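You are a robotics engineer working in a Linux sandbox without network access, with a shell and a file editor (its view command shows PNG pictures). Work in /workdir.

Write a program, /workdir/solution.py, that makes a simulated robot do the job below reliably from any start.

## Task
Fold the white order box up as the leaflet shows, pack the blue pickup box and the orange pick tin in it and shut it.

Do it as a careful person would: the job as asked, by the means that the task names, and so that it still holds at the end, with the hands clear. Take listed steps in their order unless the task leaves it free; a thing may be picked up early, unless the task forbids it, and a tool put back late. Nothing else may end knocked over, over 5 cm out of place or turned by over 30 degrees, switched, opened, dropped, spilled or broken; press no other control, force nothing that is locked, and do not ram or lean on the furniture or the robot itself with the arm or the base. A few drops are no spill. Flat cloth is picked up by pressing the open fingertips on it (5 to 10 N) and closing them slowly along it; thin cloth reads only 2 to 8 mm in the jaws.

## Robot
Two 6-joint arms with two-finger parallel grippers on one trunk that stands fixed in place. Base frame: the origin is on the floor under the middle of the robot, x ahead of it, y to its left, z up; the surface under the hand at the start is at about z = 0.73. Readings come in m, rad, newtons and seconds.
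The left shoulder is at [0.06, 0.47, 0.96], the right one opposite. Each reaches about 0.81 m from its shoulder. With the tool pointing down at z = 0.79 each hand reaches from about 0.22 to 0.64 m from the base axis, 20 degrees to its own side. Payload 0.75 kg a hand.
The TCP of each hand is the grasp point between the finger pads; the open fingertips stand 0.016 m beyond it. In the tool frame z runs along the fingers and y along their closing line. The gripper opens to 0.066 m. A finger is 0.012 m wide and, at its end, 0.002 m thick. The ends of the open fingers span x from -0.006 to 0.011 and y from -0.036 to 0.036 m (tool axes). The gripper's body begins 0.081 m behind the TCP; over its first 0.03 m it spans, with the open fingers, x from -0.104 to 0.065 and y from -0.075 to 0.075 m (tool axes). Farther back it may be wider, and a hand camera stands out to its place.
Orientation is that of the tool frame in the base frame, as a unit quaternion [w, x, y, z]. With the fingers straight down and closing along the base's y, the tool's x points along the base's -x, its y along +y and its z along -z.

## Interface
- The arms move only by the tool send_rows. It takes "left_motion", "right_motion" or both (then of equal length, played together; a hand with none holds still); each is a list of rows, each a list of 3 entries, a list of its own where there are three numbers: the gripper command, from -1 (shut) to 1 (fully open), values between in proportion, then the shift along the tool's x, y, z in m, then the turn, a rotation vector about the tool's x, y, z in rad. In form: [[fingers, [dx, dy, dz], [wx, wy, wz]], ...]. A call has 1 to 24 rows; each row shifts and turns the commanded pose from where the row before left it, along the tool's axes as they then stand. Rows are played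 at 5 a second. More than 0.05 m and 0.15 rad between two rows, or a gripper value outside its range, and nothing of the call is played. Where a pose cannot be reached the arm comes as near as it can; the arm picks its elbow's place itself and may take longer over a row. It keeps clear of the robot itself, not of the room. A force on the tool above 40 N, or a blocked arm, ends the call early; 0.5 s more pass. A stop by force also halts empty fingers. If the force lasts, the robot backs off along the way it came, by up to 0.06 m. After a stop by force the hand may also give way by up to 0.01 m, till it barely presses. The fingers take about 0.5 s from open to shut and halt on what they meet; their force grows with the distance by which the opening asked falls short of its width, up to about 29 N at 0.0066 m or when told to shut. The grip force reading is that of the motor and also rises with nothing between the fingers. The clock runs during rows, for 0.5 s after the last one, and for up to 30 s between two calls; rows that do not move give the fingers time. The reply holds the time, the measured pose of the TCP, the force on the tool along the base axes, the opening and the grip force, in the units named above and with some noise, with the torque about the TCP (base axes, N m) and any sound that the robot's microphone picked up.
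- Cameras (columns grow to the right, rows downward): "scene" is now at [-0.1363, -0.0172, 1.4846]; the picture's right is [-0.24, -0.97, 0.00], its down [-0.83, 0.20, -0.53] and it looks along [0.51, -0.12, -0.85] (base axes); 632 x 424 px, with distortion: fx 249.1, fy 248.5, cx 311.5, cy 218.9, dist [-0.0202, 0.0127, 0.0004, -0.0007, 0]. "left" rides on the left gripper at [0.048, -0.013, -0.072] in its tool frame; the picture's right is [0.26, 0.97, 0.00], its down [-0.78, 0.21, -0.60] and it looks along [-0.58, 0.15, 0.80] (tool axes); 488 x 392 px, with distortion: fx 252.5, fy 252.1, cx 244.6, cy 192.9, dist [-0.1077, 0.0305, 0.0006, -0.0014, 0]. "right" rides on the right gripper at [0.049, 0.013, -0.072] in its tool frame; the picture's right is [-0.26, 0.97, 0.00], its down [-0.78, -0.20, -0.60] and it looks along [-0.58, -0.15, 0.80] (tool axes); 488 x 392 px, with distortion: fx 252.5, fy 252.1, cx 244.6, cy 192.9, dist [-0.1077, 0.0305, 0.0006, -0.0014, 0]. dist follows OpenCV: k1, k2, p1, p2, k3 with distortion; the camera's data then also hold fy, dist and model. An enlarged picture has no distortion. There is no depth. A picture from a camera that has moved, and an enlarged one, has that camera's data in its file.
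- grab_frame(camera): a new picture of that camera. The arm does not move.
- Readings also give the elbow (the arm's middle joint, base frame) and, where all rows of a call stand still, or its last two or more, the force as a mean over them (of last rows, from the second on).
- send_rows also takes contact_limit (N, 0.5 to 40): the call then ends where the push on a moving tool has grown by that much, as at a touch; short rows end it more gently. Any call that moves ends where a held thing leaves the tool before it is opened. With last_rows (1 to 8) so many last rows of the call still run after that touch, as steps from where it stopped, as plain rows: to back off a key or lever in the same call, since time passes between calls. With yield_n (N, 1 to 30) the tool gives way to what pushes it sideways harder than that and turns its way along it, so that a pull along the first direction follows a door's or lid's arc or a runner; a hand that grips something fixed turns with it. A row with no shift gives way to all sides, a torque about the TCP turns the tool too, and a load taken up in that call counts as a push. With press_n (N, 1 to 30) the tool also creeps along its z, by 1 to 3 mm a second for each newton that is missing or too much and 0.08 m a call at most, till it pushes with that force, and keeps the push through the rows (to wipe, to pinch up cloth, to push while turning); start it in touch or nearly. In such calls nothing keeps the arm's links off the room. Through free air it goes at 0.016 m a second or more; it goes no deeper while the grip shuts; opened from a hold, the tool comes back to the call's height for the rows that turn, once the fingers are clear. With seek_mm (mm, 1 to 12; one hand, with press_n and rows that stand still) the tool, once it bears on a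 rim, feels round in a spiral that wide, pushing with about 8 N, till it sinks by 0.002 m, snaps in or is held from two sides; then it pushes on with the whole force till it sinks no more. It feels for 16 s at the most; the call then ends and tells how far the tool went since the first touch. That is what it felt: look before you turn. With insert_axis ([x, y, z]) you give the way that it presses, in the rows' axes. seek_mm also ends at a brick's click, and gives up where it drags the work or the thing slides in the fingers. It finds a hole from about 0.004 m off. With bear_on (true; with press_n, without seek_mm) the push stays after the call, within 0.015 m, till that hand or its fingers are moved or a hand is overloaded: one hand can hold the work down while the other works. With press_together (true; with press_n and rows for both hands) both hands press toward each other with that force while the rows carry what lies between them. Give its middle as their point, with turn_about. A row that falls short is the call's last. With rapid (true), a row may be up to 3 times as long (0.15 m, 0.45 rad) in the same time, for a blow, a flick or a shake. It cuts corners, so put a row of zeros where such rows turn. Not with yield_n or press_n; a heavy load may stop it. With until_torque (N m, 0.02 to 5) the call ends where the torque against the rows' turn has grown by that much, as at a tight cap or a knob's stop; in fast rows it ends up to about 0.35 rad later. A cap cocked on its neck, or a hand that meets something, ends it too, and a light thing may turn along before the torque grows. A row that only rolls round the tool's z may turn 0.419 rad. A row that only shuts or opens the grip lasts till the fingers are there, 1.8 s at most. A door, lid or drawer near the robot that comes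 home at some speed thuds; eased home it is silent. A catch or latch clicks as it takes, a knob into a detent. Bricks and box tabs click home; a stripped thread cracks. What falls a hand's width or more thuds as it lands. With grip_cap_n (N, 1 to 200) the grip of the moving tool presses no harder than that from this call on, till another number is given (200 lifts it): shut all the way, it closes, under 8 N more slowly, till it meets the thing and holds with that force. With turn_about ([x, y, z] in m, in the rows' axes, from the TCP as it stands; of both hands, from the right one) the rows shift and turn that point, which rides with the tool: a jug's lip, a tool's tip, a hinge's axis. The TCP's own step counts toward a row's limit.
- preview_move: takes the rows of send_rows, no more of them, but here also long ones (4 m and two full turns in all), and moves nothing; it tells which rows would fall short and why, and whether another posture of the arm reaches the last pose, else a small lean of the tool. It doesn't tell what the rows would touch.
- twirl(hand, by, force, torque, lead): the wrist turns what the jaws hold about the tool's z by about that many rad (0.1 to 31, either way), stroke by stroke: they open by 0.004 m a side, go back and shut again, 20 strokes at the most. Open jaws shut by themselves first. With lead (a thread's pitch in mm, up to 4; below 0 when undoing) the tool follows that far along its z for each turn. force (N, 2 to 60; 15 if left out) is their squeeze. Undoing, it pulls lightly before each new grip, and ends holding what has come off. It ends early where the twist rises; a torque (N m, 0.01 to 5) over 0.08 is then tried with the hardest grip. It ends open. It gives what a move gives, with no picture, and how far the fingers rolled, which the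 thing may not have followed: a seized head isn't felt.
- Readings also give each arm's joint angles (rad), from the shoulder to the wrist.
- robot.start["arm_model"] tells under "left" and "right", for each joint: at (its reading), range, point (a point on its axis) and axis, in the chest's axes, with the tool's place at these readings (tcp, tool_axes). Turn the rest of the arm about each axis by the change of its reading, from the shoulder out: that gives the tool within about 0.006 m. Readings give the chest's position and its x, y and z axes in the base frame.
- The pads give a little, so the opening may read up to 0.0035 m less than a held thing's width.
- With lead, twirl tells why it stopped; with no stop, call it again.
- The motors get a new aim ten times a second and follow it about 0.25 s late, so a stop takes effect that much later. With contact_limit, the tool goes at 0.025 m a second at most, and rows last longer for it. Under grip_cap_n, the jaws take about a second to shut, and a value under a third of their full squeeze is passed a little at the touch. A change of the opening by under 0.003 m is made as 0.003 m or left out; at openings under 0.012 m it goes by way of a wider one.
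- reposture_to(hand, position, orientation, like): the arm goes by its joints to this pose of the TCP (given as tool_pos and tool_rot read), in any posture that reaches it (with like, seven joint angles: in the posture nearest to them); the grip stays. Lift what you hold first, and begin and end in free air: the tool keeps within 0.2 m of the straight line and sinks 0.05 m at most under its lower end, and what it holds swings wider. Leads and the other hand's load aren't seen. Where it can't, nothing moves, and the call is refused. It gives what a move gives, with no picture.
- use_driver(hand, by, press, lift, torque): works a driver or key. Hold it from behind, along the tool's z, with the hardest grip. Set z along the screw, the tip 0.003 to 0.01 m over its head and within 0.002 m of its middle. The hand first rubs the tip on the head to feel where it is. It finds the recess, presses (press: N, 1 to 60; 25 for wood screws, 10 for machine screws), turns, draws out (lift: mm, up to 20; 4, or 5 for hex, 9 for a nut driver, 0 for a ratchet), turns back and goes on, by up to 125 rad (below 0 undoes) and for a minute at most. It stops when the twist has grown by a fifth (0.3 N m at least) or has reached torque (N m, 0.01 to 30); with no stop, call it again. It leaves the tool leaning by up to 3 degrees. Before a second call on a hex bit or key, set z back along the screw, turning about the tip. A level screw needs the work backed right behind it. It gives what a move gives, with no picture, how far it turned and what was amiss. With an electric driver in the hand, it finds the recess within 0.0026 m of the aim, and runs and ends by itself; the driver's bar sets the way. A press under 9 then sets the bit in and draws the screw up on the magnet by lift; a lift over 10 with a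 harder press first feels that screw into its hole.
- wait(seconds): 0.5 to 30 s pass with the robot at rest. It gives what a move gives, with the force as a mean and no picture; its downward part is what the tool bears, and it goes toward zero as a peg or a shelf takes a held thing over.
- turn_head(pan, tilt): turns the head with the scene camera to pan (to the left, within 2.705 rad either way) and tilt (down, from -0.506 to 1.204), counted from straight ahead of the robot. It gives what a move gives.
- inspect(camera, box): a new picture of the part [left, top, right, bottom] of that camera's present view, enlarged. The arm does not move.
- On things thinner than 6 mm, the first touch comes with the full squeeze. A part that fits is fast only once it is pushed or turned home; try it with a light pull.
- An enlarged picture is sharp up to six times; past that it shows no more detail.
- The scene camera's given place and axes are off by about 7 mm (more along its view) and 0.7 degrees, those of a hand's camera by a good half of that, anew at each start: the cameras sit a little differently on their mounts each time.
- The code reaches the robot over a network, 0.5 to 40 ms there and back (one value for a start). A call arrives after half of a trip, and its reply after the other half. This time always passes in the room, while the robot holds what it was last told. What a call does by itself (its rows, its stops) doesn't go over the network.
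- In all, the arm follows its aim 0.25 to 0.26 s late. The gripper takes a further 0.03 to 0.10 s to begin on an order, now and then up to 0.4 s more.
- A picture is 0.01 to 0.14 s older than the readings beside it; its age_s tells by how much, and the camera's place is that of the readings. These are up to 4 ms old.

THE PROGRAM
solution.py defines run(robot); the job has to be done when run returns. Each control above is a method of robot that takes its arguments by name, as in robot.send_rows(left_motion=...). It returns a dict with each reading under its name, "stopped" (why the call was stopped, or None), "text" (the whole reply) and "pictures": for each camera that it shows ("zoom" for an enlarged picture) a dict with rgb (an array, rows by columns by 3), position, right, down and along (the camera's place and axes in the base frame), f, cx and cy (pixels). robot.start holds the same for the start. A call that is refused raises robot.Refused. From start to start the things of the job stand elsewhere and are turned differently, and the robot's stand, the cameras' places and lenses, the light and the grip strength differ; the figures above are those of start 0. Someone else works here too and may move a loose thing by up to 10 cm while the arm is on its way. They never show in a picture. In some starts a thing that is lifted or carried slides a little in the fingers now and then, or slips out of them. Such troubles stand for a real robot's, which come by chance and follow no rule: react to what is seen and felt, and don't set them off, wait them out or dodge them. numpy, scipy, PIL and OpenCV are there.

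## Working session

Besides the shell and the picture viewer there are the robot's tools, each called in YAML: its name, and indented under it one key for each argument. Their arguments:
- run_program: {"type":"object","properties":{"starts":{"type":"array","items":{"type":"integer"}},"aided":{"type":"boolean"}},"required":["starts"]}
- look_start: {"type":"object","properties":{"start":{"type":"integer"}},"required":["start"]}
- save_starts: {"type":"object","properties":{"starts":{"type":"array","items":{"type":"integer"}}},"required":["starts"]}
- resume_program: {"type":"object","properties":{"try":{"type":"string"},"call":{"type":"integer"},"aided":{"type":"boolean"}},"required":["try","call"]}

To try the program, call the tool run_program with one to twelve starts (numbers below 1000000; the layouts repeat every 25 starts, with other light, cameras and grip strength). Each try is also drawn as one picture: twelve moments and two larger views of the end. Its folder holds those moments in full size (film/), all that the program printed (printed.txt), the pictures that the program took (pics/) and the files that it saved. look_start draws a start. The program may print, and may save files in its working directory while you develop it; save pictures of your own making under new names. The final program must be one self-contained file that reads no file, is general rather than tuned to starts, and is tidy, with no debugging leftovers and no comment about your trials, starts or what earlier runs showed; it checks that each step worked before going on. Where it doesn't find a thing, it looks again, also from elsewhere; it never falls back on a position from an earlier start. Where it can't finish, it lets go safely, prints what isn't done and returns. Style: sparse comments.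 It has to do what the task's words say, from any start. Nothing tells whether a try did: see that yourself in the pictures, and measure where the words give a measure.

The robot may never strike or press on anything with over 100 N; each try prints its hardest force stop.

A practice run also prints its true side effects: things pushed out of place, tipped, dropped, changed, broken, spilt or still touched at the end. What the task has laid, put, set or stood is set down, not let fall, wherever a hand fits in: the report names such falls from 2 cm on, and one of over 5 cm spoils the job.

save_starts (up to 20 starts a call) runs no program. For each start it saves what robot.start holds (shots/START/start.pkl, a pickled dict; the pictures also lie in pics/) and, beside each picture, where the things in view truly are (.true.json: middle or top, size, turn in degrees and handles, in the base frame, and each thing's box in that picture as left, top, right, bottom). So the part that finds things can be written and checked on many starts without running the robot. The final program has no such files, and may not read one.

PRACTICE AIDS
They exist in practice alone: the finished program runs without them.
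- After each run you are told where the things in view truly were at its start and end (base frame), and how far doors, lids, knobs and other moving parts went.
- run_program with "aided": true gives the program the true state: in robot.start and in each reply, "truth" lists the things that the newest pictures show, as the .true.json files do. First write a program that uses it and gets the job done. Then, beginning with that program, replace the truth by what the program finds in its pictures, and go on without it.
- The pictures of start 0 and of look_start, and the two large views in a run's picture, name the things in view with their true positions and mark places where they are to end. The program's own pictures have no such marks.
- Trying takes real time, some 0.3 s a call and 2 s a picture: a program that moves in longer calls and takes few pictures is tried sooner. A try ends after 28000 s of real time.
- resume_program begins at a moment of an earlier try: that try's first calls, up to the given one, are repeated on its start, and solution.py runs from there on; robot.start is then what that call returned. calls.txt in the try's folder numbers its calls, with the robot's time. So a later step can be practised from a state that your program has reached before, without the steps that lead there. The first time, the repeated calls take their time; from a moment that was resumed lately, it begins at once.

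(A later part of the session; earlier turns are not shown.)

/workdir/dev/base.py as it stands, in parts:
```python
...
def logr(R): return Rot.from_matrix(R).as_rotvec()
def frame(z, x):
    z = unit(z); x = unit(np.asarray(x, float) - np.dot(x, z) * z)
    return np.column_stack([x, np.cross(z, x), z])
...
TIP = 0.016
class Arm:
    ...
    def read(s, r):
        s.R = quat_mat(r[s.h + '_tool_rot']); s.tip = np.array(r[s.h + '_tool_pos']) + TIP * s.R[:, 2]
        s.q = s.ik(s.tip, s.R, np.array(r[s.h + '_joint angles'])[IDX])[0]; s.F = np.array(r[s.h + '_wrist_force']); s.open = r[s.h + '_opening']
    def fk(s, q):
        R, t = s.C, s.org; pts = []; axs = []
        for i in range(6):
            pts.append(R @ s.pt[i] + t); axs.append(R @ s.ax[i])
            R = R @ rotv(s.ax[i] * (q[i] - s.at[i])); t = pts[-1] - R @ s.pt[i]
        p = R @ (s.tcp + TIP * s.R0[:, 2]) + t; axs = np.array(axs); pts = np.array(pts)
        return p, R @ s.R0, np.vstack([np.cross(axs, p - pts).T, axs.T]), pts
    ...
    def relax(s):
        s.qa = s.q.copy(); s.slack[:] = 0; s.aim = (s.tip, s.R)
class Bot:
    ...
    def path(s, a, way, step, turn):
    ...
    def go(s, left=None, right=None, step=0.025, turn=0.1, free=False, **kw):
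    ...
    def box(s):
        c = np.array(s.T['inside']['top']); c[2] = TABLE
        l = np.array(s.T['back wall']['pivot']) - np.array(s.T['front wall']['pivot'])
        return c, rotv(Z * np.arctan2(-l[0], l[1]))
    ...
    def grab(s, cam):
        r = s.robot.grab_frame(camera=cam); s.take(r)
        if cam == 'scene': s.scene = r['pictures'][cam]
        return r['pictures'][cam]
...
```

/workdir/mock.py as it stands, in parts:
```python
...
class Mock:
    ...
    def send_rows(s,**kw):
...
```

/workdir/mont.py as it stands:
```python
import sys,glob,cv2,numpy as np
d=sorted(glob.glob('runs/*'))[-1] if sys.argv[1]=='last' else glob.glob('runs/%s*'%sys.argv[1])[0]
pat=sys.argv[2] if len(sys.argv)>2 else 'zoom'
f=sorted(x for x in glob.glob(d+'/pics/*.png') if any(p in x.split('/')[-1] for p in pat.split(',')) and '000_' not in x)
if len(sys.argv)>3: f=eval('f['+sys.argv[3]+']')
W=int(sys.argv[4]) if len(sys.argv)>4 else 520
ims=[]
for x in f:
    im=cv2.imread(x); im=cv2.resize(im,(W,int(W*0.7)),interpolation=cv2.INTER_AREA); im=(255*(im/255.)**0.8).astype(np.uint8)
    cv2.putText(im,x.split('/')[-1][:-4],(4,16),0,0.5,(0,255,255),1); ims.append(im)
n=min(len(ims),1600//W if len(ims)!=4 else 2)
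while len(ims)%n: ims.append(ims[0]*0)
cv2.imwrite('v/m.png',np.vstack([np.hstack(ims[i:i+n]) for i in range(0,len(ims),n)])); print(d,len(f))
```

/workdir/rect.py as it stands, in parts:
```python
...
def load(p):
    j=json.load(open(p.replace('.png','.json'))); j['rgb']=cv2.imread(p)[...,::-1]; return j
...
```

run_program:
  starts: [10]
  aided: true

```text
start 10: the program crashed; ended at 5 s after 2 calls; force stops 0; side effects: none; picture: runs/012_start10/film.png
truly, at the start (base frame, m): white order box middle [0.447, 0.113, 0.731], turned 2.0 degrees; blue pickup box middle [0.499, -0.257, 0.749], turned -179.0 degrees; white order box inside top [0.447, 0.115, 0.733], turned 2.0 degrees; orange pick tin middle [0.501, -0.17, 0.747], turned 173.0 degrees; white order box left side middle [0.33, 0.109, 0.731], turned to 0.0 degrees (shut 90.0, open 0.0); white order box inner wall middle [0.453, -0.065, 0.731], turned to 0.0 degrees (shut 90.0, open 0.0); order board middle [0.5, -0.215, 0.734], turned 178.0 degrees; white order box wall top middle [0.452, -0.037, 0.731], turned to -0.0 degrees (shut 90.0, open 0.0); white order box left front ear middle [0.335, -0.013, 0.731], turned to -0.0 degrees (shut 90.0, open 0.0); white order box left back ear middle [0.326, 0.23, 0.731], turned to 0.0 degrees (shut 90.0, open 0.0); white order box front wall middle [0.451, -0.009, 0.731], turned to -0.0 degrees (shut 90.0, open 0.0); white order box back wall middle [0.443, 0.235, 0.731], turned to -0.0 degrees (shut 90.0, open 0.0); white order box right front ear middle [0.568, -0.005, 0.731], turned to -0.0 degrees (shut 90.0, open 0.0); white order box left lid wing middle [0.332, 0.351, 0.731], turned to 0.0 degrees (shut 90.0, open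 0.0); white order box right side middle [0.564, 0.117, 0.731], turned to 0.0 degrees (shut 90.0, open 0.0); white order box lid middle [0.438, 0.351, 0.731], turned to 0.0 degrees (shut 90.0, open 0.0)
truly, at the end (base frame, m): white order box middle [0.447, 0.113, 0.731], turned 2.0 degrees; blue pickup box middle [0.499, -0.257, 0.749], turned -179.0 degrees; white order box inside top [0.447, 0.115, 0.733], turned 2.0 degrees; orange pick tin middle [0.501, -0.17, 0.747], turned 173.0 degrees; white order box left side middle [0.33, 0.109, 0.731], turned to 0.0 degrees (shut 90.0, open 0.0); white order box left back ear middle [0.326, 0.23, 0.731], turned to 0.0 degrees (shut 90.0, open 0.0); white order box back wall middle [0.443, 0.235, 0.731], turned to -0.0 degrees (shut 90.0, open 0.0); white order box left front ear middle [0.335, -0.013, 0.731], turned to -0.0 degrees (shut 90.0, open 0.0); white order box front wall middle [0.451, -0.009, 0.731], turned to -0.0 degrees (shut 90.0, open 0.0); white order box wall top middle [0.452, -0.037, 0.731], turned to -0.0 degrees (shut 90.0, open 0.0); white order box left lid wing middle [0.332, 0.351, 0.731], turned to 0.0 degrees (shut 90.0, open 0.0); white order box right side middle [0.564, 0.117, 0.731], turned to 0.0 degrees (shut 90.0, open 0.0); white order box inner wall middle [0.453, -0.065, 0.731], turned to 0.0 degrees (shut 90.0, open 0.0); white order box lid middle [0.438, 0.351, 0.731], turned to 0.0 degrees (shut 90.0, open 0.0); white order box right front ear middle [0.568, -0.005, 0.731], turned to -0.0 degrees (shut 90.0, open 0.0); white order box right back ear middle [0.559, 0.238, 0.731], turned to 0.0 degrees (shut 90.0, open 0.0)
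truly, parts that move: white order box left side turns from 90 (shut) to 0 (open) degrees: 0 at the start, 0 to 0 on the way, 0 at the end; white order box inner wall turns from 90 (shut) to 0 (open) degrees: 0 at the start, 0 to 0 on the way, 0 at the end; white order box wall top turns from 90 (shut) to 0 (open) degrees: -0 at the start, -0 to -0 on the way, -0 at the end; white order box left front ear turns from 90 (shut) to 0 (open) degrees: -0 at the start, -0 to -0 on the way, -0 at the end; white order box left back ear turns from 90 (shut) to 0 (open) degrees: 0 at the start, 0 to 0 on the way, 0 at the end; white order box front wall turns from 90 (shut) to 0 (open) degrees: -0 at the start, -0 to -0 on the way, -0 at the end; white order box back wall turns from 90 (shut) to 0 (open) degrees: -0 at the start, -0 to -0 on the way, -0 at the end; white order box right front ear turns from 90 (shut) to 0 (open) degrees: -0 at the start, -0 to -0 on the way, -0 at the end
UNREACH right [0.4947 0.0623 0.8931] 0.0096
UNREACH right [0.5022 0.0774 0.8887] 0.0307
UNREACH right [0.5098 0.0925 0.8844] 0.0522
UNREACH right [0.5173 0.1075 0.88  ] 0.0733
UNREACH right [0.5173 0.1075 0.856 ] 0.0882
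UNREACH right [0.5173 0.1075 0.832 ] 0.1047
UNREACH right [0.5173 0.1075 0.808 ] 0.1186
UNREACH right [0.5173 0.1075 0.784 ] 0.1245
UNREACH right [0.5173 0.1075 0.76  ] 0.1121
UNREACH right [0.5173 0.1075 0.7545] 0.2532
UNREACH right [0.5173 0.1075 0.749 ] 0.2614
Traceback (most recent call last):
  File "solution.py", line 129, in run
    b.go(left=[(F(-150, 20, z),)], right=[(W(70, -10, z + 3),)], free=True, step=0.01)
    ~~~~^^^^^^^^^^^^^^^^^^^^^^^^^^^^^^^^^^^^^^^^^^^^^^^^^^^^^^^^^^^^^^^^^^^^^^^^^^^^^^
  File "solution.py", line 81, in go
    s.r = s.robot.send_rows(**{a.h + '_motion': [a.row(*w) for w in P[a][i:i + 24]] for a in P}, **kw)
          ~~~~~~~~~~~~~~~~~^^^^^^^^^^^^^^^^^^^^^^^^^^^^^^^^^^^^^^^^^^^^^^^^^^^^^^^^^^^^^^^^^^^^^^^^^^^
Refused: row 1 steps farther than a row can; nothing moved
```

```bash
cd /workdir; python3 mont.py last left,right,zoom : 400; head -12 $(ls -d runs/* | tail -1)/printed.txt
```

```text
UNREACH right [0.4947 0.0623 0.8931] 0.0096
UNREACH right [0.5022 0.0774 0.8887] 0.0307
UNREACH right [0.5098 0.0925 0.8844] 0.0522
UNREACH right [0.5173 0.1075 0.88  ] 0.0733
UNREACH right [0.5173 0.1075 0.856 ] 0.0882
UNREACH right [0.5173 0.1075 0.832 ] 0.1047
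UNREACH right [0.5173 0.1075 0.808 ] 0.1186
UNREACH right [0.5173 0.1075 0.784 ] 0.1245
UNREACH right [0.5173 0.1075 0.76  ] 0.1121
UNREACH right [0.5173 0.1075 0.7545] 0.2532
UNREACH right [0.5173 0.1075 0.749 ] 0.2614
Traceback (most recent call last):Traceback (most recent call last):
  File "/workdir/mont.py", line 12, in <module>
    while len(ims)%n: ims.append(ims[0]*0)
          ~~~~~~~~^~
ZeroDivisionError: integer modulo by zero
```

View /workdir/v/m.png

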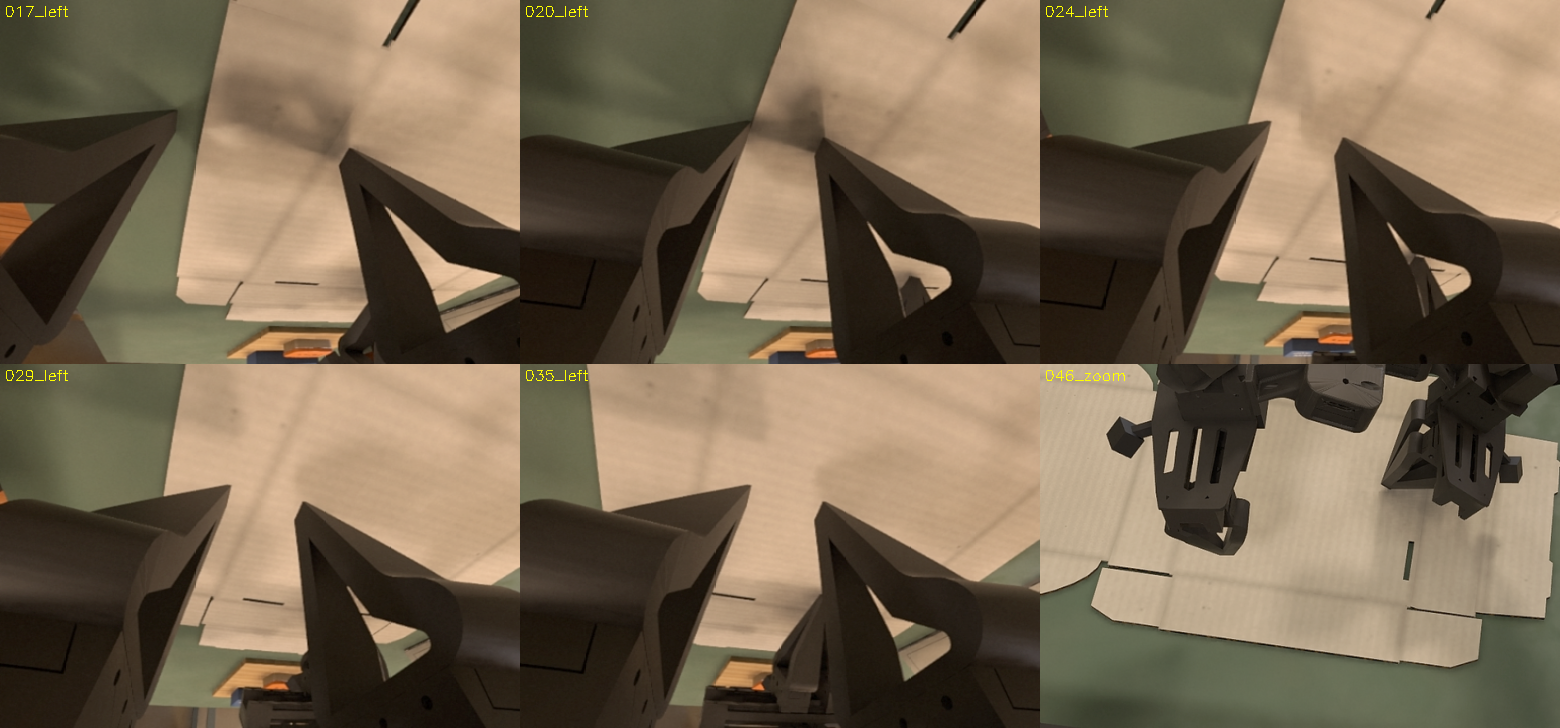

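```bash
cd /workdir; python3 mock.py 20 | grep -E "UNR|TOO|Err" | head -4; rm v/m.png
```

```text
(no output)
```

run_program:
  starts: [20]
  aided: true

```text
start 20: the program ran to its end; ended at 83 s after 62 calls; force stops 0; side effects: none; picture: runs/013_start20/film.png
truly, at the start (base frame, m): white order box middle [0.379, 0.021, 0.731], turned 0.0 degrees; blue pickup box middle [0.425, -0.25, 0.749], turned -2.0 degrees; white order box inside top [0.379, 0.023, 0.733], turned 0.0 degrees; orange pick tin middle [0.418, -0.337, 0.747], turned -10.0 degrees; white order box left side middle [0.262, 0.021, 0.731], turned to 0.0 degrees (shut 90.0, open 0.0); white order box back wall middle [0.379, 0.143, 0.731], turned to -0.0 degrees (shut 90.0, open 0.0); order board middle [0.421, -0.292, 0.734], turned -5.0 degrees; white order box left back ear middle [0.262, 0.142, 0.731], turned to 0.0 degrees (shut 90.0, open 0.0); white order box right side middle [0.496, 0.021, 0.731], turned to 0.0 degrees (shut 90.0, open 0.0); white order box front wall middle [0.379, -0.101, 0.731], turned to -0.0 degrees (shut 90.0, open 0.0); white order box right back ear middle [0.495, 0.142, 0.731], turned to 0.0 degrees (shut 90.0, open 0.0); white order box left front ear middle [0.262, -0.101, 0.731], turned to -0.0 degrees (shut 90.0, open 0.0); white order box wall top middle [0.379, -0.129, 0.731], turned to -0.0 degrees (shut 90.0, open 0.0); white order box inner wall middle [0.379, -0.157, 0.731], turned to 0.0 degrees (shut 90.0, open 0.0); white order box right front ear middle [0.495, -0.101, 0.731], turned to -0.0 degrees (shut 90.0, open 0.0); white order box lid middle [0.379, 0.259, 0.731], turned to 0.0 degrees (shut 90.0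, open 0.0)
truly, at the end (base frame, m): white order box middle [0.409, 0.025, 0.732], turned 1.0 degrees; blue pickup box middle [0.425, -0.25, 0.749], turned -2.0 degrees; white order box inside top [0.409, 0.026, 0.733], turned 1.0 degrees; orange pick tin middle [0.418, -0.337, 0.747], turned -10.0 degrees; white order box right side middle [0.526, 0.027, 0.732], turned to 0.0 degrees (shut 90.0, open 0.0); white order box right back ear middle [0.524, 0.148, 0.732], turned to 0.0 degrees (shut 90.0, open 0.0); white order box back wall middle [0.407, 0.147, 0.732], turned to -0.0 degrees (shut 90.0, open 0.0); white order box right front ear middle [0.528, -0.096, 0.732], turned to 0.0 degrees (shut 90.0, open 0.0); order board middle [0.421, -0.292, 0.734], turned -5.0 degrees; white order box front wall middle [0.412, -0.097, 0.732], turned to 0.1 degrees (shut 90.0, open 0.0); white order box inner wall middle [0.413, -0.153, 0.732], turned to -0.0 degrees (shut 90.0, open 0.0); white order box wall top middle [0.412, -0.125, 0.732], turned to -0.0 degrees (shut 90.0, open 0.0); white order box left side middle [0.293, 0.023, 0.732], turned to 0.0 degrees (shut 90.0, open 0.0); white order box right lid wing middle [0.512, 0.268, 0.732], turned to 0.0 degrees (shut 90.0, open 0.0); white order box left front ear middle [0.295, -0.1, 0.732], turned to 0.0 degrees (shut 90.0, open 0.0); white order box left back ear middle [0.291, 0.144, 0.732], turned to 0.0 degrees (shut 90.0, open 0.0)
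truly, parts that move: white order box left side turns from 90 (shut) to 0 (open) degrees: 0 at the start, 0 to 0 on the way, 0 at the end; white order box back wall turns from 90 (shut) to 0 (open) degrees: -0 at the start, -0 to -0 on the way, -0 at the end; white order box left back ear turns from 90 (shut) to 0 (open) degrees: 0 at the start, 0 to 0 on the way, 0 at the end; white order box right side turns from 90 (shut) to 0 (open) degrees: 0 at the start, 0 to 0 on the way, 0 at the end; white order box front wall turns from 90 (shut) to 0 (open) degrees: -0 at the start, -0 to 0.1 on the way, 0.1 at the end; white order box right back ear turns from 90 (shut) to 0 (open) degrees: 0 at the start, 0 to 0 on the way, 0 at the end; white order box left front ear turns from 90 (shut) to 0 (open) degrees: -0 at the start, -0 to -0 on the way, 0 at the end; white order box wall top turns from 90 (shut) to 0 (open) degrees: -0 at the start, -0 to -0 on the way, -0 at the end
] [0.391, 0.035, 0.733]
0.0 24.6
(5, 0.0) l [261.6  40.6 740.3] err [-0.  -2.   1.6] F [-0.  0. -6.] left side=-0.0 [0.391, 0.035, 0.733]
(10, 0.0) l [262.   39.7 743.9] err [-0.2 -2.8  0.9] F [-1.  0. -6.] left side=-0.0 [0.391, 0.035, 0.733]
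(20, 0.0) l [266.   40.4 752.1] err [ 1.5 -2.1  0.5] F [-2. -0. -6.] left side=-0.0 [0.391, 0.036, 0.733]
(30, 0.0) l [269.5  40.7 760.9] err [ 1.3 -1.8  1.4] F [-2.  1. -6.] left side=-0.0 [0.391, 0.036, 0.733]
(45, 0.0) l [276.5  40.7 769.8] err [ 0.3 -1.8 -0.2] F [-2.  0. -6.] left side=-0.0 [0.391, 0.036, 0.733]
(60, 0.0) l [285.7  40.9 778.5] err [-0.9 -1.6  0.5] F [-1.  1. -6.] left side=-0.0 [0.391, 0.036, 0.733]
(75, 0.0) l [298.8  40.5 782.2] err [-0.  -2.  -0.7] F [-6.  9.  2.] left side=-0.0 [0.391, 0.036, 0.733]
(90, 0.0) l [312.2  41.5 784.4] err [ 0.4 -1.1 -0.2] F [-6. 10.  2.] left side=-0.0 [0.391, 0.036, 0.733]
(105, 0.0) l [324.8  41.3 782.8] err [ 0.  -1.3 -0.1] F [-7.  9.  2.] left side=-0.0 [0.391, 0.036, 0.733]
(120, 0.0) l [335.4  40.6 777.1] err [-1.5 -2.  -0.8] F [-7. 10.  3.] left side=-0.0 [0.391, 0.036, 0.733]
(135, 0.0) l [348.1  38.6 769.7] err [ 0.8 -3.9 -0.3] F [-4.  4.  2.] left side=-0.0 [0.391, 0.036, 0.733]
off l [281.2  40.9 833.5] err [-0.6 -2.1  0.3] F [  5. -10.  -2.] left side=-0.0 [0.392, 0.036, 0.733]
wait l [281.2  40.9 833.5] err [-0.6 -2.1  0.3] F [  5. -10.  -2.] left side=-0.0 [0.392, 0.036, 0.733]
[(np.float64(7.658679378189509), np.float64(0.7430202748941599)), (np.float64(-4.0556582033119835), np.float64(0.738732156641589))] -1.8115934996983998
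press l [508.8  49.3 737.7] err [ 4.8 -4.7 11.7] F [-8.  9. 12.] [0.394, 0.029, 0.733]
close l [505.2  42.6 735.8] err [  1.2 -11.4   9.8] F [-11.   8.   8.] [0.418, 0.02, 0.733]
0.0 1.1
(3, 0.0) l [504.5  46.6 735.7] err [ 0.5 -7.4  9.7] F [ 12. -11.   0.] right side=0.0 [0.418, 0.023, 0.733]
(6, 0.0) l [504.5  47.7 735.7] err [ 0.5 -6.3  9.7] F [ 11. -10.  -1.] right side=0.0 [0.418, 0.023, 0.733]
(10, 0.0) l [504.5  48.2 735.4] err [ 0.5 -5.8  9.4] F [10. -9.  0.] right side=0.0 [0.418, 0.024, 0.733]
(20, 0.0) l [504.7  49.2 735.2] err [ 0.7 -4.8  9.2] F [ 8. -6. -0.] right side=0.0 [0.418, 0.024, 0.733]
(30, 0.0) l [506.3  50.2 735. ] err [ 2.3 -3.8  9. ] F [ 5. -6. -1.] right side=0.0 [0.419, 0.023, 0.733]
(40, 0.0) l [507.1  50.4 735.4] err [ 3.1 -3.6  9.4] F [ 0. -0. 10.] right side=0.0 [0.42, 0.023, 0.733]
off l [508.2  51.  785.4] err [ 1.1  0.5 -0. ] F [ 4. -4. -7.] right side=0.0 left side=0.0 [0.409, 0.026, 0.733]
```

```bash
cd /workdir; python3 mont.py last left,right,zoom : 400; head -12 $(ls -d runs/* | tail -1)/printed.txt
```

```text
runs/013_start20 8
touch r [450.   14.5 736.3] err [1.  1.5 3.3] F [-10. -11.   7.] [0.381, 0.025, 0.733]
press r [458.8  24.4 736.1] err [ 9.8 11.4 25.1] F [ -8. -10.  19.] [0.389, 0.034, 0.733]
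relax l [261.6  43.5 733.9] err [-0.1  0.1 -0. ] F [-1.  3.  2.] [0.39, 0.034, 0.733]
close l [261.5  42.5 734.4] err [-0.2 -0.9  0.5] F [-2.  2. -0.] [0.391, 0.035, 0.733]
0.0 24.6
(5, 0.0) l [261.6  40.6 740.3] err [-0.  -2.   1.6] F [-0.  0. -6.] left side=-0.0 [0.391, 0.035, 0.733]
(10, 0.0) l [262.   39.7 743.9] err [-0.2 -2.8  0.9] F [-1.  0. -6.] left side=-0.0 [0.391, 0.035, 0.733]
(20, 0.0) l [266.   40.4 752.1] err [ 1.5 -2.1  0.5] F [-2. -0. -6.] left side=-0.0 [0.391, 0.036, 0.733]
(30, 0.0) l [269.5  40.7 760.9] err [ 1.3 -1.8  1.4] F [-2.  1. -6.] left side=-0.0 [0.391, 0.036, 0.733]
(45, 0.0) l [276.5  40.7 769.8] err [ 0.3 -1.8 -0.2] F [-2.  0. -6.] left side=-0.0 [0.391, 0.036, 0.733]
(60, 0.0) l [285.7  40.9 778.5] err [-0.9 -1.6  0.5] F [-1.  1. -6.] left side=-0.0 [0.391, 0.036, 0.733]
(75, 0.0) l [298.8  40.5 782.2] err [-0.  -2.  -0.7] F [-6.  9.  2.] left side=-0.0 [0.391, 0.036, 0.733]
```

View /workdir/v/m.png

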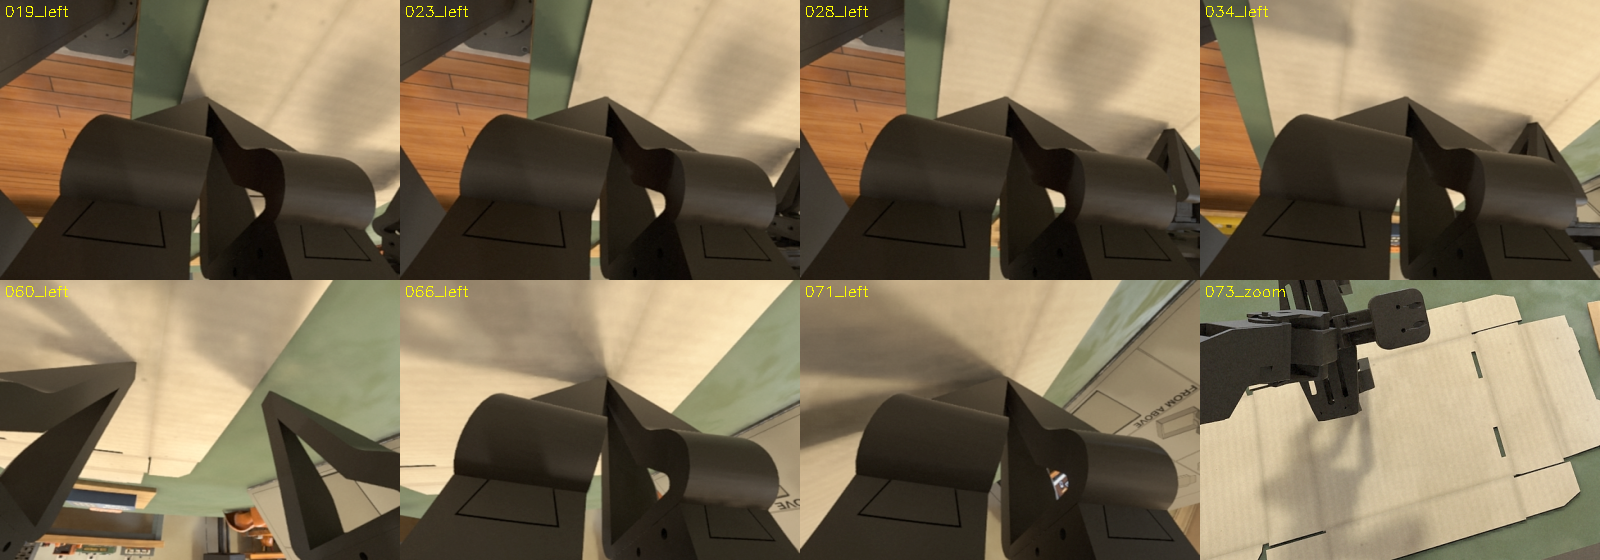

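```bash
cd /workdir
cat > dev/e5.py <<'E'
def run(robot):
    b = Bot(robot); L, R = b.arms; log = []; pics = []
    c, B = b.box(); W = lambda u, v, z: c + B @ np.array([u, v, z]) / 1000
    def raw(Q):
        args = {}
        for a, qs in Q.items():
            rows = []
            for q in qs:
                c, C = a.fk(q)[:2]; c = c - TIP * C[:, 2]; p, A = a.cmd; a.cmd = (c, C); a.qc = q
                rows.append([1.0, (A.T @ (c - p)).tolist(), logr(A.T @ C).tolist()])
            args[a.h + '_motion'] = rows
        b.r = robot.send_rows(**args)
        for a in Q: a.read(b.r)
        log.append({a.h: (np.array(Q[a]), a.q, a.F, np.array(b.r[a.h + '_torque']), b.r['time_s']) for a in Q})
    rng = np.random.default_rng(1)
    for (x, y, zd) in ((0.28, 0.15, [0, -0.2, -1]), (0.40, 0.10, [0, -0.6, -1]), (0.52, 0.13, [0, -0.3, -1]), (0.40, 0.30, [0, 0.3, -1]), (0.40, 0.12, [0.3, -0.0, -1])):
        m = np.array([1, -1, 1])
        b.go(left=[([x, y, 0.79], frame(zd, [0, 1, 0]), 1)], right=[([x, -y, 0.80], frame(zd * m, [0, -1, 0]), 1)])
        q0 = {a: a.qa.copy() for a in b.arms}
        s = rng.choice([-1, 1], 6); s[1:3] = (1, -1) if rng.random() < 0.5 else (1, 1)
        for k in (-1, -1, -0.5, 0, 0.5, 1, 1, 0.5, 0, -0.5, -1):
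            raw({a: [q0[a] + k * s * np.array([0.02, 0.03, 0.03, 0.03, 0.03, 0.03])] for a in b.arms})
            if k in (1, -1) and len(log) % 11 in (2, 7):
                pics.append((b.grab('left'), dict(b.r, pictures=None)))
        for a in b.arms: a.relax()
    pickle.dump((log, pics, robot.start, b.T), open('log.pkl', 'wb'))
E
cat dev/base.py dev/e5.py > solution.py; python3 mock.py 20 | grep -E "UNR|TOO|Err" | head -4; rm -f log.pkl
```

```text
(no output)
```

run_program:
  starts: [20,7]
  aided: true

```text
start 20: the program ran to its end; ended at 54 s after 70 calls; force stops 0; side effects: none; picture: runs/014_start20/film.png
truly, at the start (base frame, m): white order box middle [0.379, 0.021, 0.731], turned 0.0 degrees; blue pickup box middle [0.425, -0.25, 0.749], turned -2.0 degrees; white order box inside top [0.379, 0.023, 0.733], turned 0.0 degrees; orange pick tin middle [0.418, -0.337, 0.747], turned -10.0 degrees; white order box left side middle [0.262, 0.021, 0.731], turned to 0.0 degrees (shut 90.0, open 0.0); white order box back wall middle [0.379, 0.143, 0.731], turned to -0.0 degrees (shut 90.0, open 0.0); order board middle [0.421, -0.292, 0.734], turned -5.0 degrees; white order box left back ear middle [0.262, 0.142, 0.731], turned to 0.0 degrees (shut 90.0, open 0.0); white order box right side middle [0.496, 0.021, 0.731], turned to 0.0 degrees (shut 90.0, open 0.0); white order box front wall middle [0.379, -0.101, 0.731], turned to -0.0 degrees (shut 90.0, open 0.0); white order box right back ear middle [0.495, 0.142, 0.731], turned to 0.0 degrees (shut 90.0, open 0.0); white order box left front ear middle [0.262, -0.101, 0.731], turned to -0.0 degrees (shut 90.0, open 0.0); white order box wall top middle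 [0.379, -0.129, 0.731], turned to -0.0 degrees (shut 90.0, open 0.0); white order box inner wall middle [0.379, -0.157, 0.731], turned to 0.0 degrees (shut 90.0, open 0.0); white order box right front ear middle [0.495, -0.101, 0.731], turned to -0.0 degrees (shut 90.0, open 0.0); white order box lid middle [0.379, 0.259, 0.731], turned to 0.0 degrees (shut 90.0, open 0.0)
truly, at the end (base frame, m): white order box middle [0.379, 0.021, 0.731], turned 0.0 degrees; blue pickup box middle [0.425, -0.25, 0.749], turned -2.0 degrees; white order box inside top [0.379, 0.023, 0.733], turned 0.0 degrees; orange pick tin middle [0.418, -0.337, 0.747], turned -10.0 degrees; white order box back wall middle [0.379, 0.143, 0.731], turned to -0.0 degrees (shut 90.0, open 0.0); white order box wall top middle [0.379, -0.129, 0.731], turned to -0.0 degrees (shut 90.0, open 0.0); white order box front wall middle [0.379, -0.101, 0.731], turned to -0.0 degrees (shut 90.0, open 0.0); white order box inner wall middle [0.379, -0.157, 0.731], turned to 0.0 degrees (shut 90.0, open 0.0); white order box right back ear middle [0.495, 0.142, 0.731], turned to 0.0 degrees (shut 90.0, open 0.0); white order box right front ear middle [0.495, -0.101, 0.731], turned to -0.0 degrees (shut 90.0, open 0.0); white order box left back ear middle [0.262, 0.142, 0.731], turned to 0.0 degrees (shut 90.0, open 0.0); white order box left front ear middle [0.262, -0.101, 0.731], turned to -0.0 degrees (shut 90.0, open 0.0); white order box lid middle [0.379, 0.259, 0.731], turned to 0.0 degrees (shut 90.0, open 0.0); white order box right side middle [0.496, 0.021, 0.731], turned to 0.0 degrees (shut 90.0, open 0.0); white order box left side middle [0.262, 0.021, 0.731], turned to 0.0 degrees (shut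 90.0, open 0.0); white order box right lid wing middle [0.486, 0.263, 0.731], turned to 0.0 degrees (shut 90.0, open 0.0)
truly, parts that move: white order box left side turns from 90 (shut) to 0 (open) degrees: 0 at the start, 0 to 0 on the way, 0 at the end; white order box back wall turns from 90 (shut) to 0 (open) degrees: -0 at the start, -0 to -0 on the way, -0 at the end; white order box left back ear turns from 90 (shut) to 0 (open) degrees: 0 at the start, 0 to 0 on the way, 0 at the end; white order box right side turns from 90 (shut) to 0 (open) degrees: 0 at the start, 0 to 0 on the way, 0 at the end; white order box front wall turns from 90 (shut) to 0 (open) degrees: -0 at the start, -0 to -0 on the way, -0 at the end; white order box right back ear turns from 90 (shut) to 0 (open) degrees: 0 at the start, 0 to 0 on the way, 0 at the end; white order box left front ear turns from 90 (shut) to 0 (open) degrees: -0 at the start, -0 to -0 on the way, -0 at the end; white order box wall top turns from 90 (shut) to 0 (open) degrees: -0 at the start, -0 to -0 on the way, -0 at the end

start 7: the program ran to its end; ended at 53 s after 70 calls; force stops 0; side effects: none; picture: runs/014_start7/film.png
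truly, at the start (base frame, m): white order box middle [0.397, 0.139, 0.731], turned -2.0 degrees; blue pickup box middle [0.502, -0.225, 0.749], turned 17.0 degrees; white order box inside top [0.397, 0.141, 0.733], turned -2.0 degrees; orange pick tin middle [0.523, -0.309, 0.747], turned 9.0 degrees; white order box inner wall middle [0.39, -0.039, 0.731], turned to 0.0 degrees (shut 90.0, open 0.0); white order box left side middle [0.28, 0.144, 0.731], turned to 0.0 degrees (shut 90.0, open 0.0); order board middle [0.512, -0.265, 0.734], turned 14.0 degrees; white order box wall top middle [0.391, -0.011, 0.731], turned to -0.0 degrees (shut 90.0, open 0.0); white order box front wall middle [0.392, 0.017, 0.731], turned to -0.0 degrees (shut 90.0, open 0.0); white order box left front ear middle [0.276, 0.021, 0.731], turned to -0.0 degrees (shut 90.0, open 0.0); white order box left back ear middle [0.285, 0.265, 0.731], turned to 0.0 degrees (shut 90.0, open 0.0); white order box back wall middle [0.401, 0.261, 0.731], turned to -0.0 degrees (shut 90.0, open 0.0); white order box right side middle [0.513, 0.135, 0.731], turned to 0.0 degrees (shut 90.0, open 0.0); white order box right front ear middle [0.509, 0.012, 0.731], turned to -0.0 degrees (shut 90.0, open 0.0); white order box right back ear middle [0.518, 0.256, 0.731], turned to 0.0 degrees (shut 90.0, open 0.0); white order box lid middle [0.406, 0.377, 0.731], turned to 0.0 degrees (shut 90.0, open 0.0)
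truly, at the end (base frame, m): white order box middle [0.397, 0.139, 0.731], turned -2.0 degrees; blue pickup box middle [0.502, -0.225, 0.749], turned 17.0 degrees; white order box inside top [0.397, 0.141, 0.733], turned -2.0 degrees; orange pick tin middle [0.523, -0.309, 0.747], turned 9.0 degrees; white order box inner wall middle [0.39, -0.039, 0.731], turned to 0.0 degrees (shut 90.0, open 0.0); white order box front wall middle [0.392, 0.017, 0.731], turned to -0.0 degrees (shut 90.0, open 0.0); white order box right side middle [0.513, 0.135, 0.731], turned to 0.0 degrees (shut 90.0, open 0.0); white order box wall top middle [0.391, -0.011, 0.731], turned to -0.0 degrees (shut 90.0, open 0.0); white order box left side middle [0.28, 0.144, 0.731], turned to 0.0 degrees (shut 90.0, open 0.0); white order box back wall middle [0.401, 0.261, 0.731], turned to -0.0 degrees (shut 90.0, open 0.0); white order box right front ear middle [0.509, 0.012, 0.731], turned to -0.0 degrees (shut 90.0, open 0.0); white order box left front ear middle [0.276, 0.021, 0.731], turned to -0.0 degrees (shut 90.0, open 0.0); white order box right back ear middle [0.518, 0.256, 0.731], turned to 0.0 degrees (shut 90.0, open 0.0); white order box left back ear middle [0.285, 0.265, 0.731], turned to 0.0 degrees (shut 90.0, open 0.0); order board middle [0.512, -0.265, 0.734], turned 14.0 degrees; white order box lid middle [0.406, 0.377, 0.731], turned to 0.0 degrees (shut 90.0, open 0.0)
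truly, parts that move: white order box inner wall turns from 90 (shut) to 0 (open) degrees: 0 at the start, 0 to 0 on the way, 0 at the end; white order box left side turns from 90 (shut) to 0 (open) degrees: 0 at the start, 0 to 0 on the way, 0 at the end; white order box wall top turns from 90 (shut) to 0 (open) degrees: -0 at the start, -0 to -0 on the way, -0 at the end; white order box front wall turns from 90 (shut) to 0 (open) degrees: -0 at the start, -0 to -0 on the way, -0 at the end; white order box left front ear turns from 90 (shut) to 0 (open) degrees: -0 at the start, -0 to -0 on the way, -0 at the end; white order box left back ear turns from 90 (shut) to 0 (open) degrees: 0 at the start, 0 to 0 on the way, 0 at the end; white order box back wall turns from 90 (shut) to 0 (open) degrees: -0 at the start, -0 to -0 on the way, -0 at the end; white order box right side turns from 90 (shut) to 0 (open) degrees: 0 at the start, 0 to 0 on the way, 0 at the end
```

```bash
cd /workdir; cat > dev/a5.py <<'E'
import sys; sys.path.insert(0,'dev')
from base import *
np.set_printoptions(precision=1)
rowsA={0:[],1:[],2:[]}; Y=[]
for run in ('014_start20','014_start7'):
  log,pics,start,T=pickle.load(open(f'runs/{run}/log.pkl','rb'))
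  for h in ('left','right'):
    a=Arm(start,h); print(run,h)
    for k in range(5):
        L=[l[h] for l in log[k*11:k*11+11]]
        E=np.array([l[0][-1]-l[1] for l in L])*1000; s=np.sign(L[5][0][-1]-L[0][0][-1])
        up=E[5]; up2=E[6]; dn=E[10]
        print(np.round(L[3][1]*10),'band',(up2-dn)/2*s,'bias',(up2+dn)/2,'settle',np.abs(up-up2).max().round(1))
        if k==1 and h=='left' and run=='014_start20': print(E*s)
        for l in L:
            J=a.fk(l[1])[2]; dq=l[0][-1]-l[1]
            rowsA[0].append(np.linalg.pinv(J.T)*dq); rowsA[1].append(np.vstack([np.linalg.pinv(J[:3].T),np.zeros((3,6))])*dq)
            Y.append(-np.r_[l[2],l[3]])
Y=np.array(Y); np.set_printoptions(precision=2)
for k in (0,1):
    A=np.array(rowsA[k]).reshape(20,11,6,6); A=A-A.mean(1,keepdims=True); y=Y.reshape(20,11,6); y=y-y.mean(1,keepdims=True)
    K=np.linalg.lstsq(A[:,:,:3].reshape(-1,6),y[:,:,:3].ravel(),rcond=None)[0]; print(k,K,np.std(A@K-y,(0,1)),y.std((0,1)))
E
python3 dev/a5.py
```

```text
014_start20 left
[ 9.  3. 21.  2.  6. -8.] band [6.5 8.  9.5 3.3 1.9 6.1] bias [ 0.   0.1  2.3 -6.6 -1.9  2.6] settle 4.5
[  7.   5.  18.   8.   6. -16.] band [ 4.4 15.3 11.7  0.7  4.   3.3] bias [-3.  -2.3  0.4 -8.9 -0.7 -0. ] settle 3.2
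[[ -3.  -13.4  -6.3  10.1  -2.3   4.4]
 [ -2.3 -12.7  -5.5   8.   -1.3   1.7]
 [  7.3   2.7  11.3  11.3  -0.    8.8]
 [  4.9  13.5  16.9  20.3   2.1  19. ]
 [  6.5  15.9  16.1  16.3   6.2  13.2]
 [  7.6  13.7  12.1  10.1   8.    5.5]
 [  7.4  13.   11.2   9.6   4.7   3.2]
 [ -1.9  -1.9  -1.1  10.8  -4.8   4.1]
 [ -0.3 -12.5 -10.3  -1.1   2.3  -8.1]
 [  0.4 -21.  -17.5  -1.4   1.  -15.1]
 [ -1.4 -17.7 -12.1   8.2  -3.4  -3.3]]
[  5.   8.  11.   3.  10. -12.] band [ 3.1 14.5  9.2 -0.6  1.4  0.7] bias [-0.6 -8.5 -2.6 -9.7  0.8  2.7] settle 4.3
[ 6.  5. 18. -3. 10. -8.] band [6.6 9.6 7.4 4.7 1.5 5.5] bias [  0.6   2.8  -2.4 -11.9   5.5   4. ] settle 1.5
[ 9.  6. 17. -3.  8. -4.] band [ 5.8 11.9  8.8  2.   2.   4.5] bias [-0.9  1.1 -4.8 -3.9  3.1  0.6] settle 1.1
014_start20 right
[ 9.  3. 21.  2.  6. -8.] band [ 3.2 13.3  4.6  1.9  1.2  1.4] bias [  0.6  -1.2  -4.1  22.1   0.7 -12.8] settle 4.8
[  7.   5.  18.   8.   6. -15.] band [ 1.5 13.5 10.5 12.1  1.2 17.1] bias [ 1.7 -6.4 -0.7 10.5  2.6  2. ] settle 0.7
[  5.   8.  11.   3.  10. -12.] band [ 3.1 13.2  2.7 -0.3  4.4  5. ] bias [ 2.9 -8.5 -3.6  9.2 -3.8  0.3] settle 2.9
[ 6.  4. 18. -3. 10. -8.] band [ 6.1 10.8  6.3  4.8  1.5  4.2] bias [ 2.3 -1.7 -1.5  8.3  3.6 -4.7] settle 3.0
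[ 9.  5. 17. -3.  8. -4.] band [ 5.3 12.8  7.4  3.8  1.5  1.3] bias [ 2.4 -8.6 -0.1 13.6 -1.9 -2.1] settle 3.5
014_start7 left
[ 9.  3. 21.  2.  6. -8.] band [ 4.5 11.9  3.7 -3.2 -3.7 -0.1] bias [-0.2 -2.2  2.8 -2.6 -2.4  3.7] settle 4.7
[  7.   6.  18.   8.   6. -15.] band [ 2.9 12.8  7.9  4.1  4.9  9.8] bias [-3.  -2.9  0.8 -4.5  2.7  0.3] settle 1.1
[  5.   8.  11.   3.  10. -12.] band [ 3.3 15.2  7.2  0.7  0.8  4.7] bias [ -1.2 -12.1  11.8  -4.2 -10.    2.3] settle 1.7
[ 6.  5. 18. -3. 10. -8.] band [ 6.1 11.3  6.4  2.5  3.4  8.5] bias [ -3.6  -2.7   3.7 -10.9  -0.3   5.5] settle 2.4
[ 9.  6. 17. -3.  8. -4.] band [ 5.1 12.   5.7 -0.9  1.   5.1] bias [-1.7 -4.6  2.4  5.3 -4.3 -8.1] settle 6.6
014_start7 right
[ 9.  3. 21.  2.  6. -8.] band [ 7.2 11.2  9.   4.9  2.8  9.2] bias [ 1.1 -1.8  2.2 11.5 -1.  -6. ] settle 0.8
[  7.   5.  18.   8.   6. -15.] band [ 4.7 12.8  9.8  1.4  4.   1.1] bias [-1.1 -4.9  4.4 11.2 -2.8 -9.3] settle 6.9
[  5.   8.  11.   3.  10. -12.] band [ 4.2 15.   6.   2.2  3.8  6. ] bias [  0.3 -12.5   4.1  -4.7  -4.2   4.2] settle 2.7
[ 6.  4. 18. -3. 10. -8.] band [ 3.3 11.4  7.3  4.1  3.9  7. ] bias [ 0.5 -5.8  3.1 -4.   6.7 -0.2] settle 3.7
[ 9.  5. 17. -3.  8. -4.] band [ 6.5 12.6 10.3  3.1  4.4  2.1] bias [-0.4 -6.5  0.5  7.6 -0.2 -5.9] settle 0.7
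0 [  47.35  132.94  104.72  -38.13 -103.23    6.72] [2.37 2.06 1.54 0.85 1.12 0.54] [5.46 4.98 3.72 0.11 0.07 0.08]
1 [    113.12     142.39     250.21     136.23     148.56 -145917.6 ] [2.48 2.27 1.96 0.11 0.07 0.08] [5.46 4.98 3.72 0.11 0.07 0.08]
```

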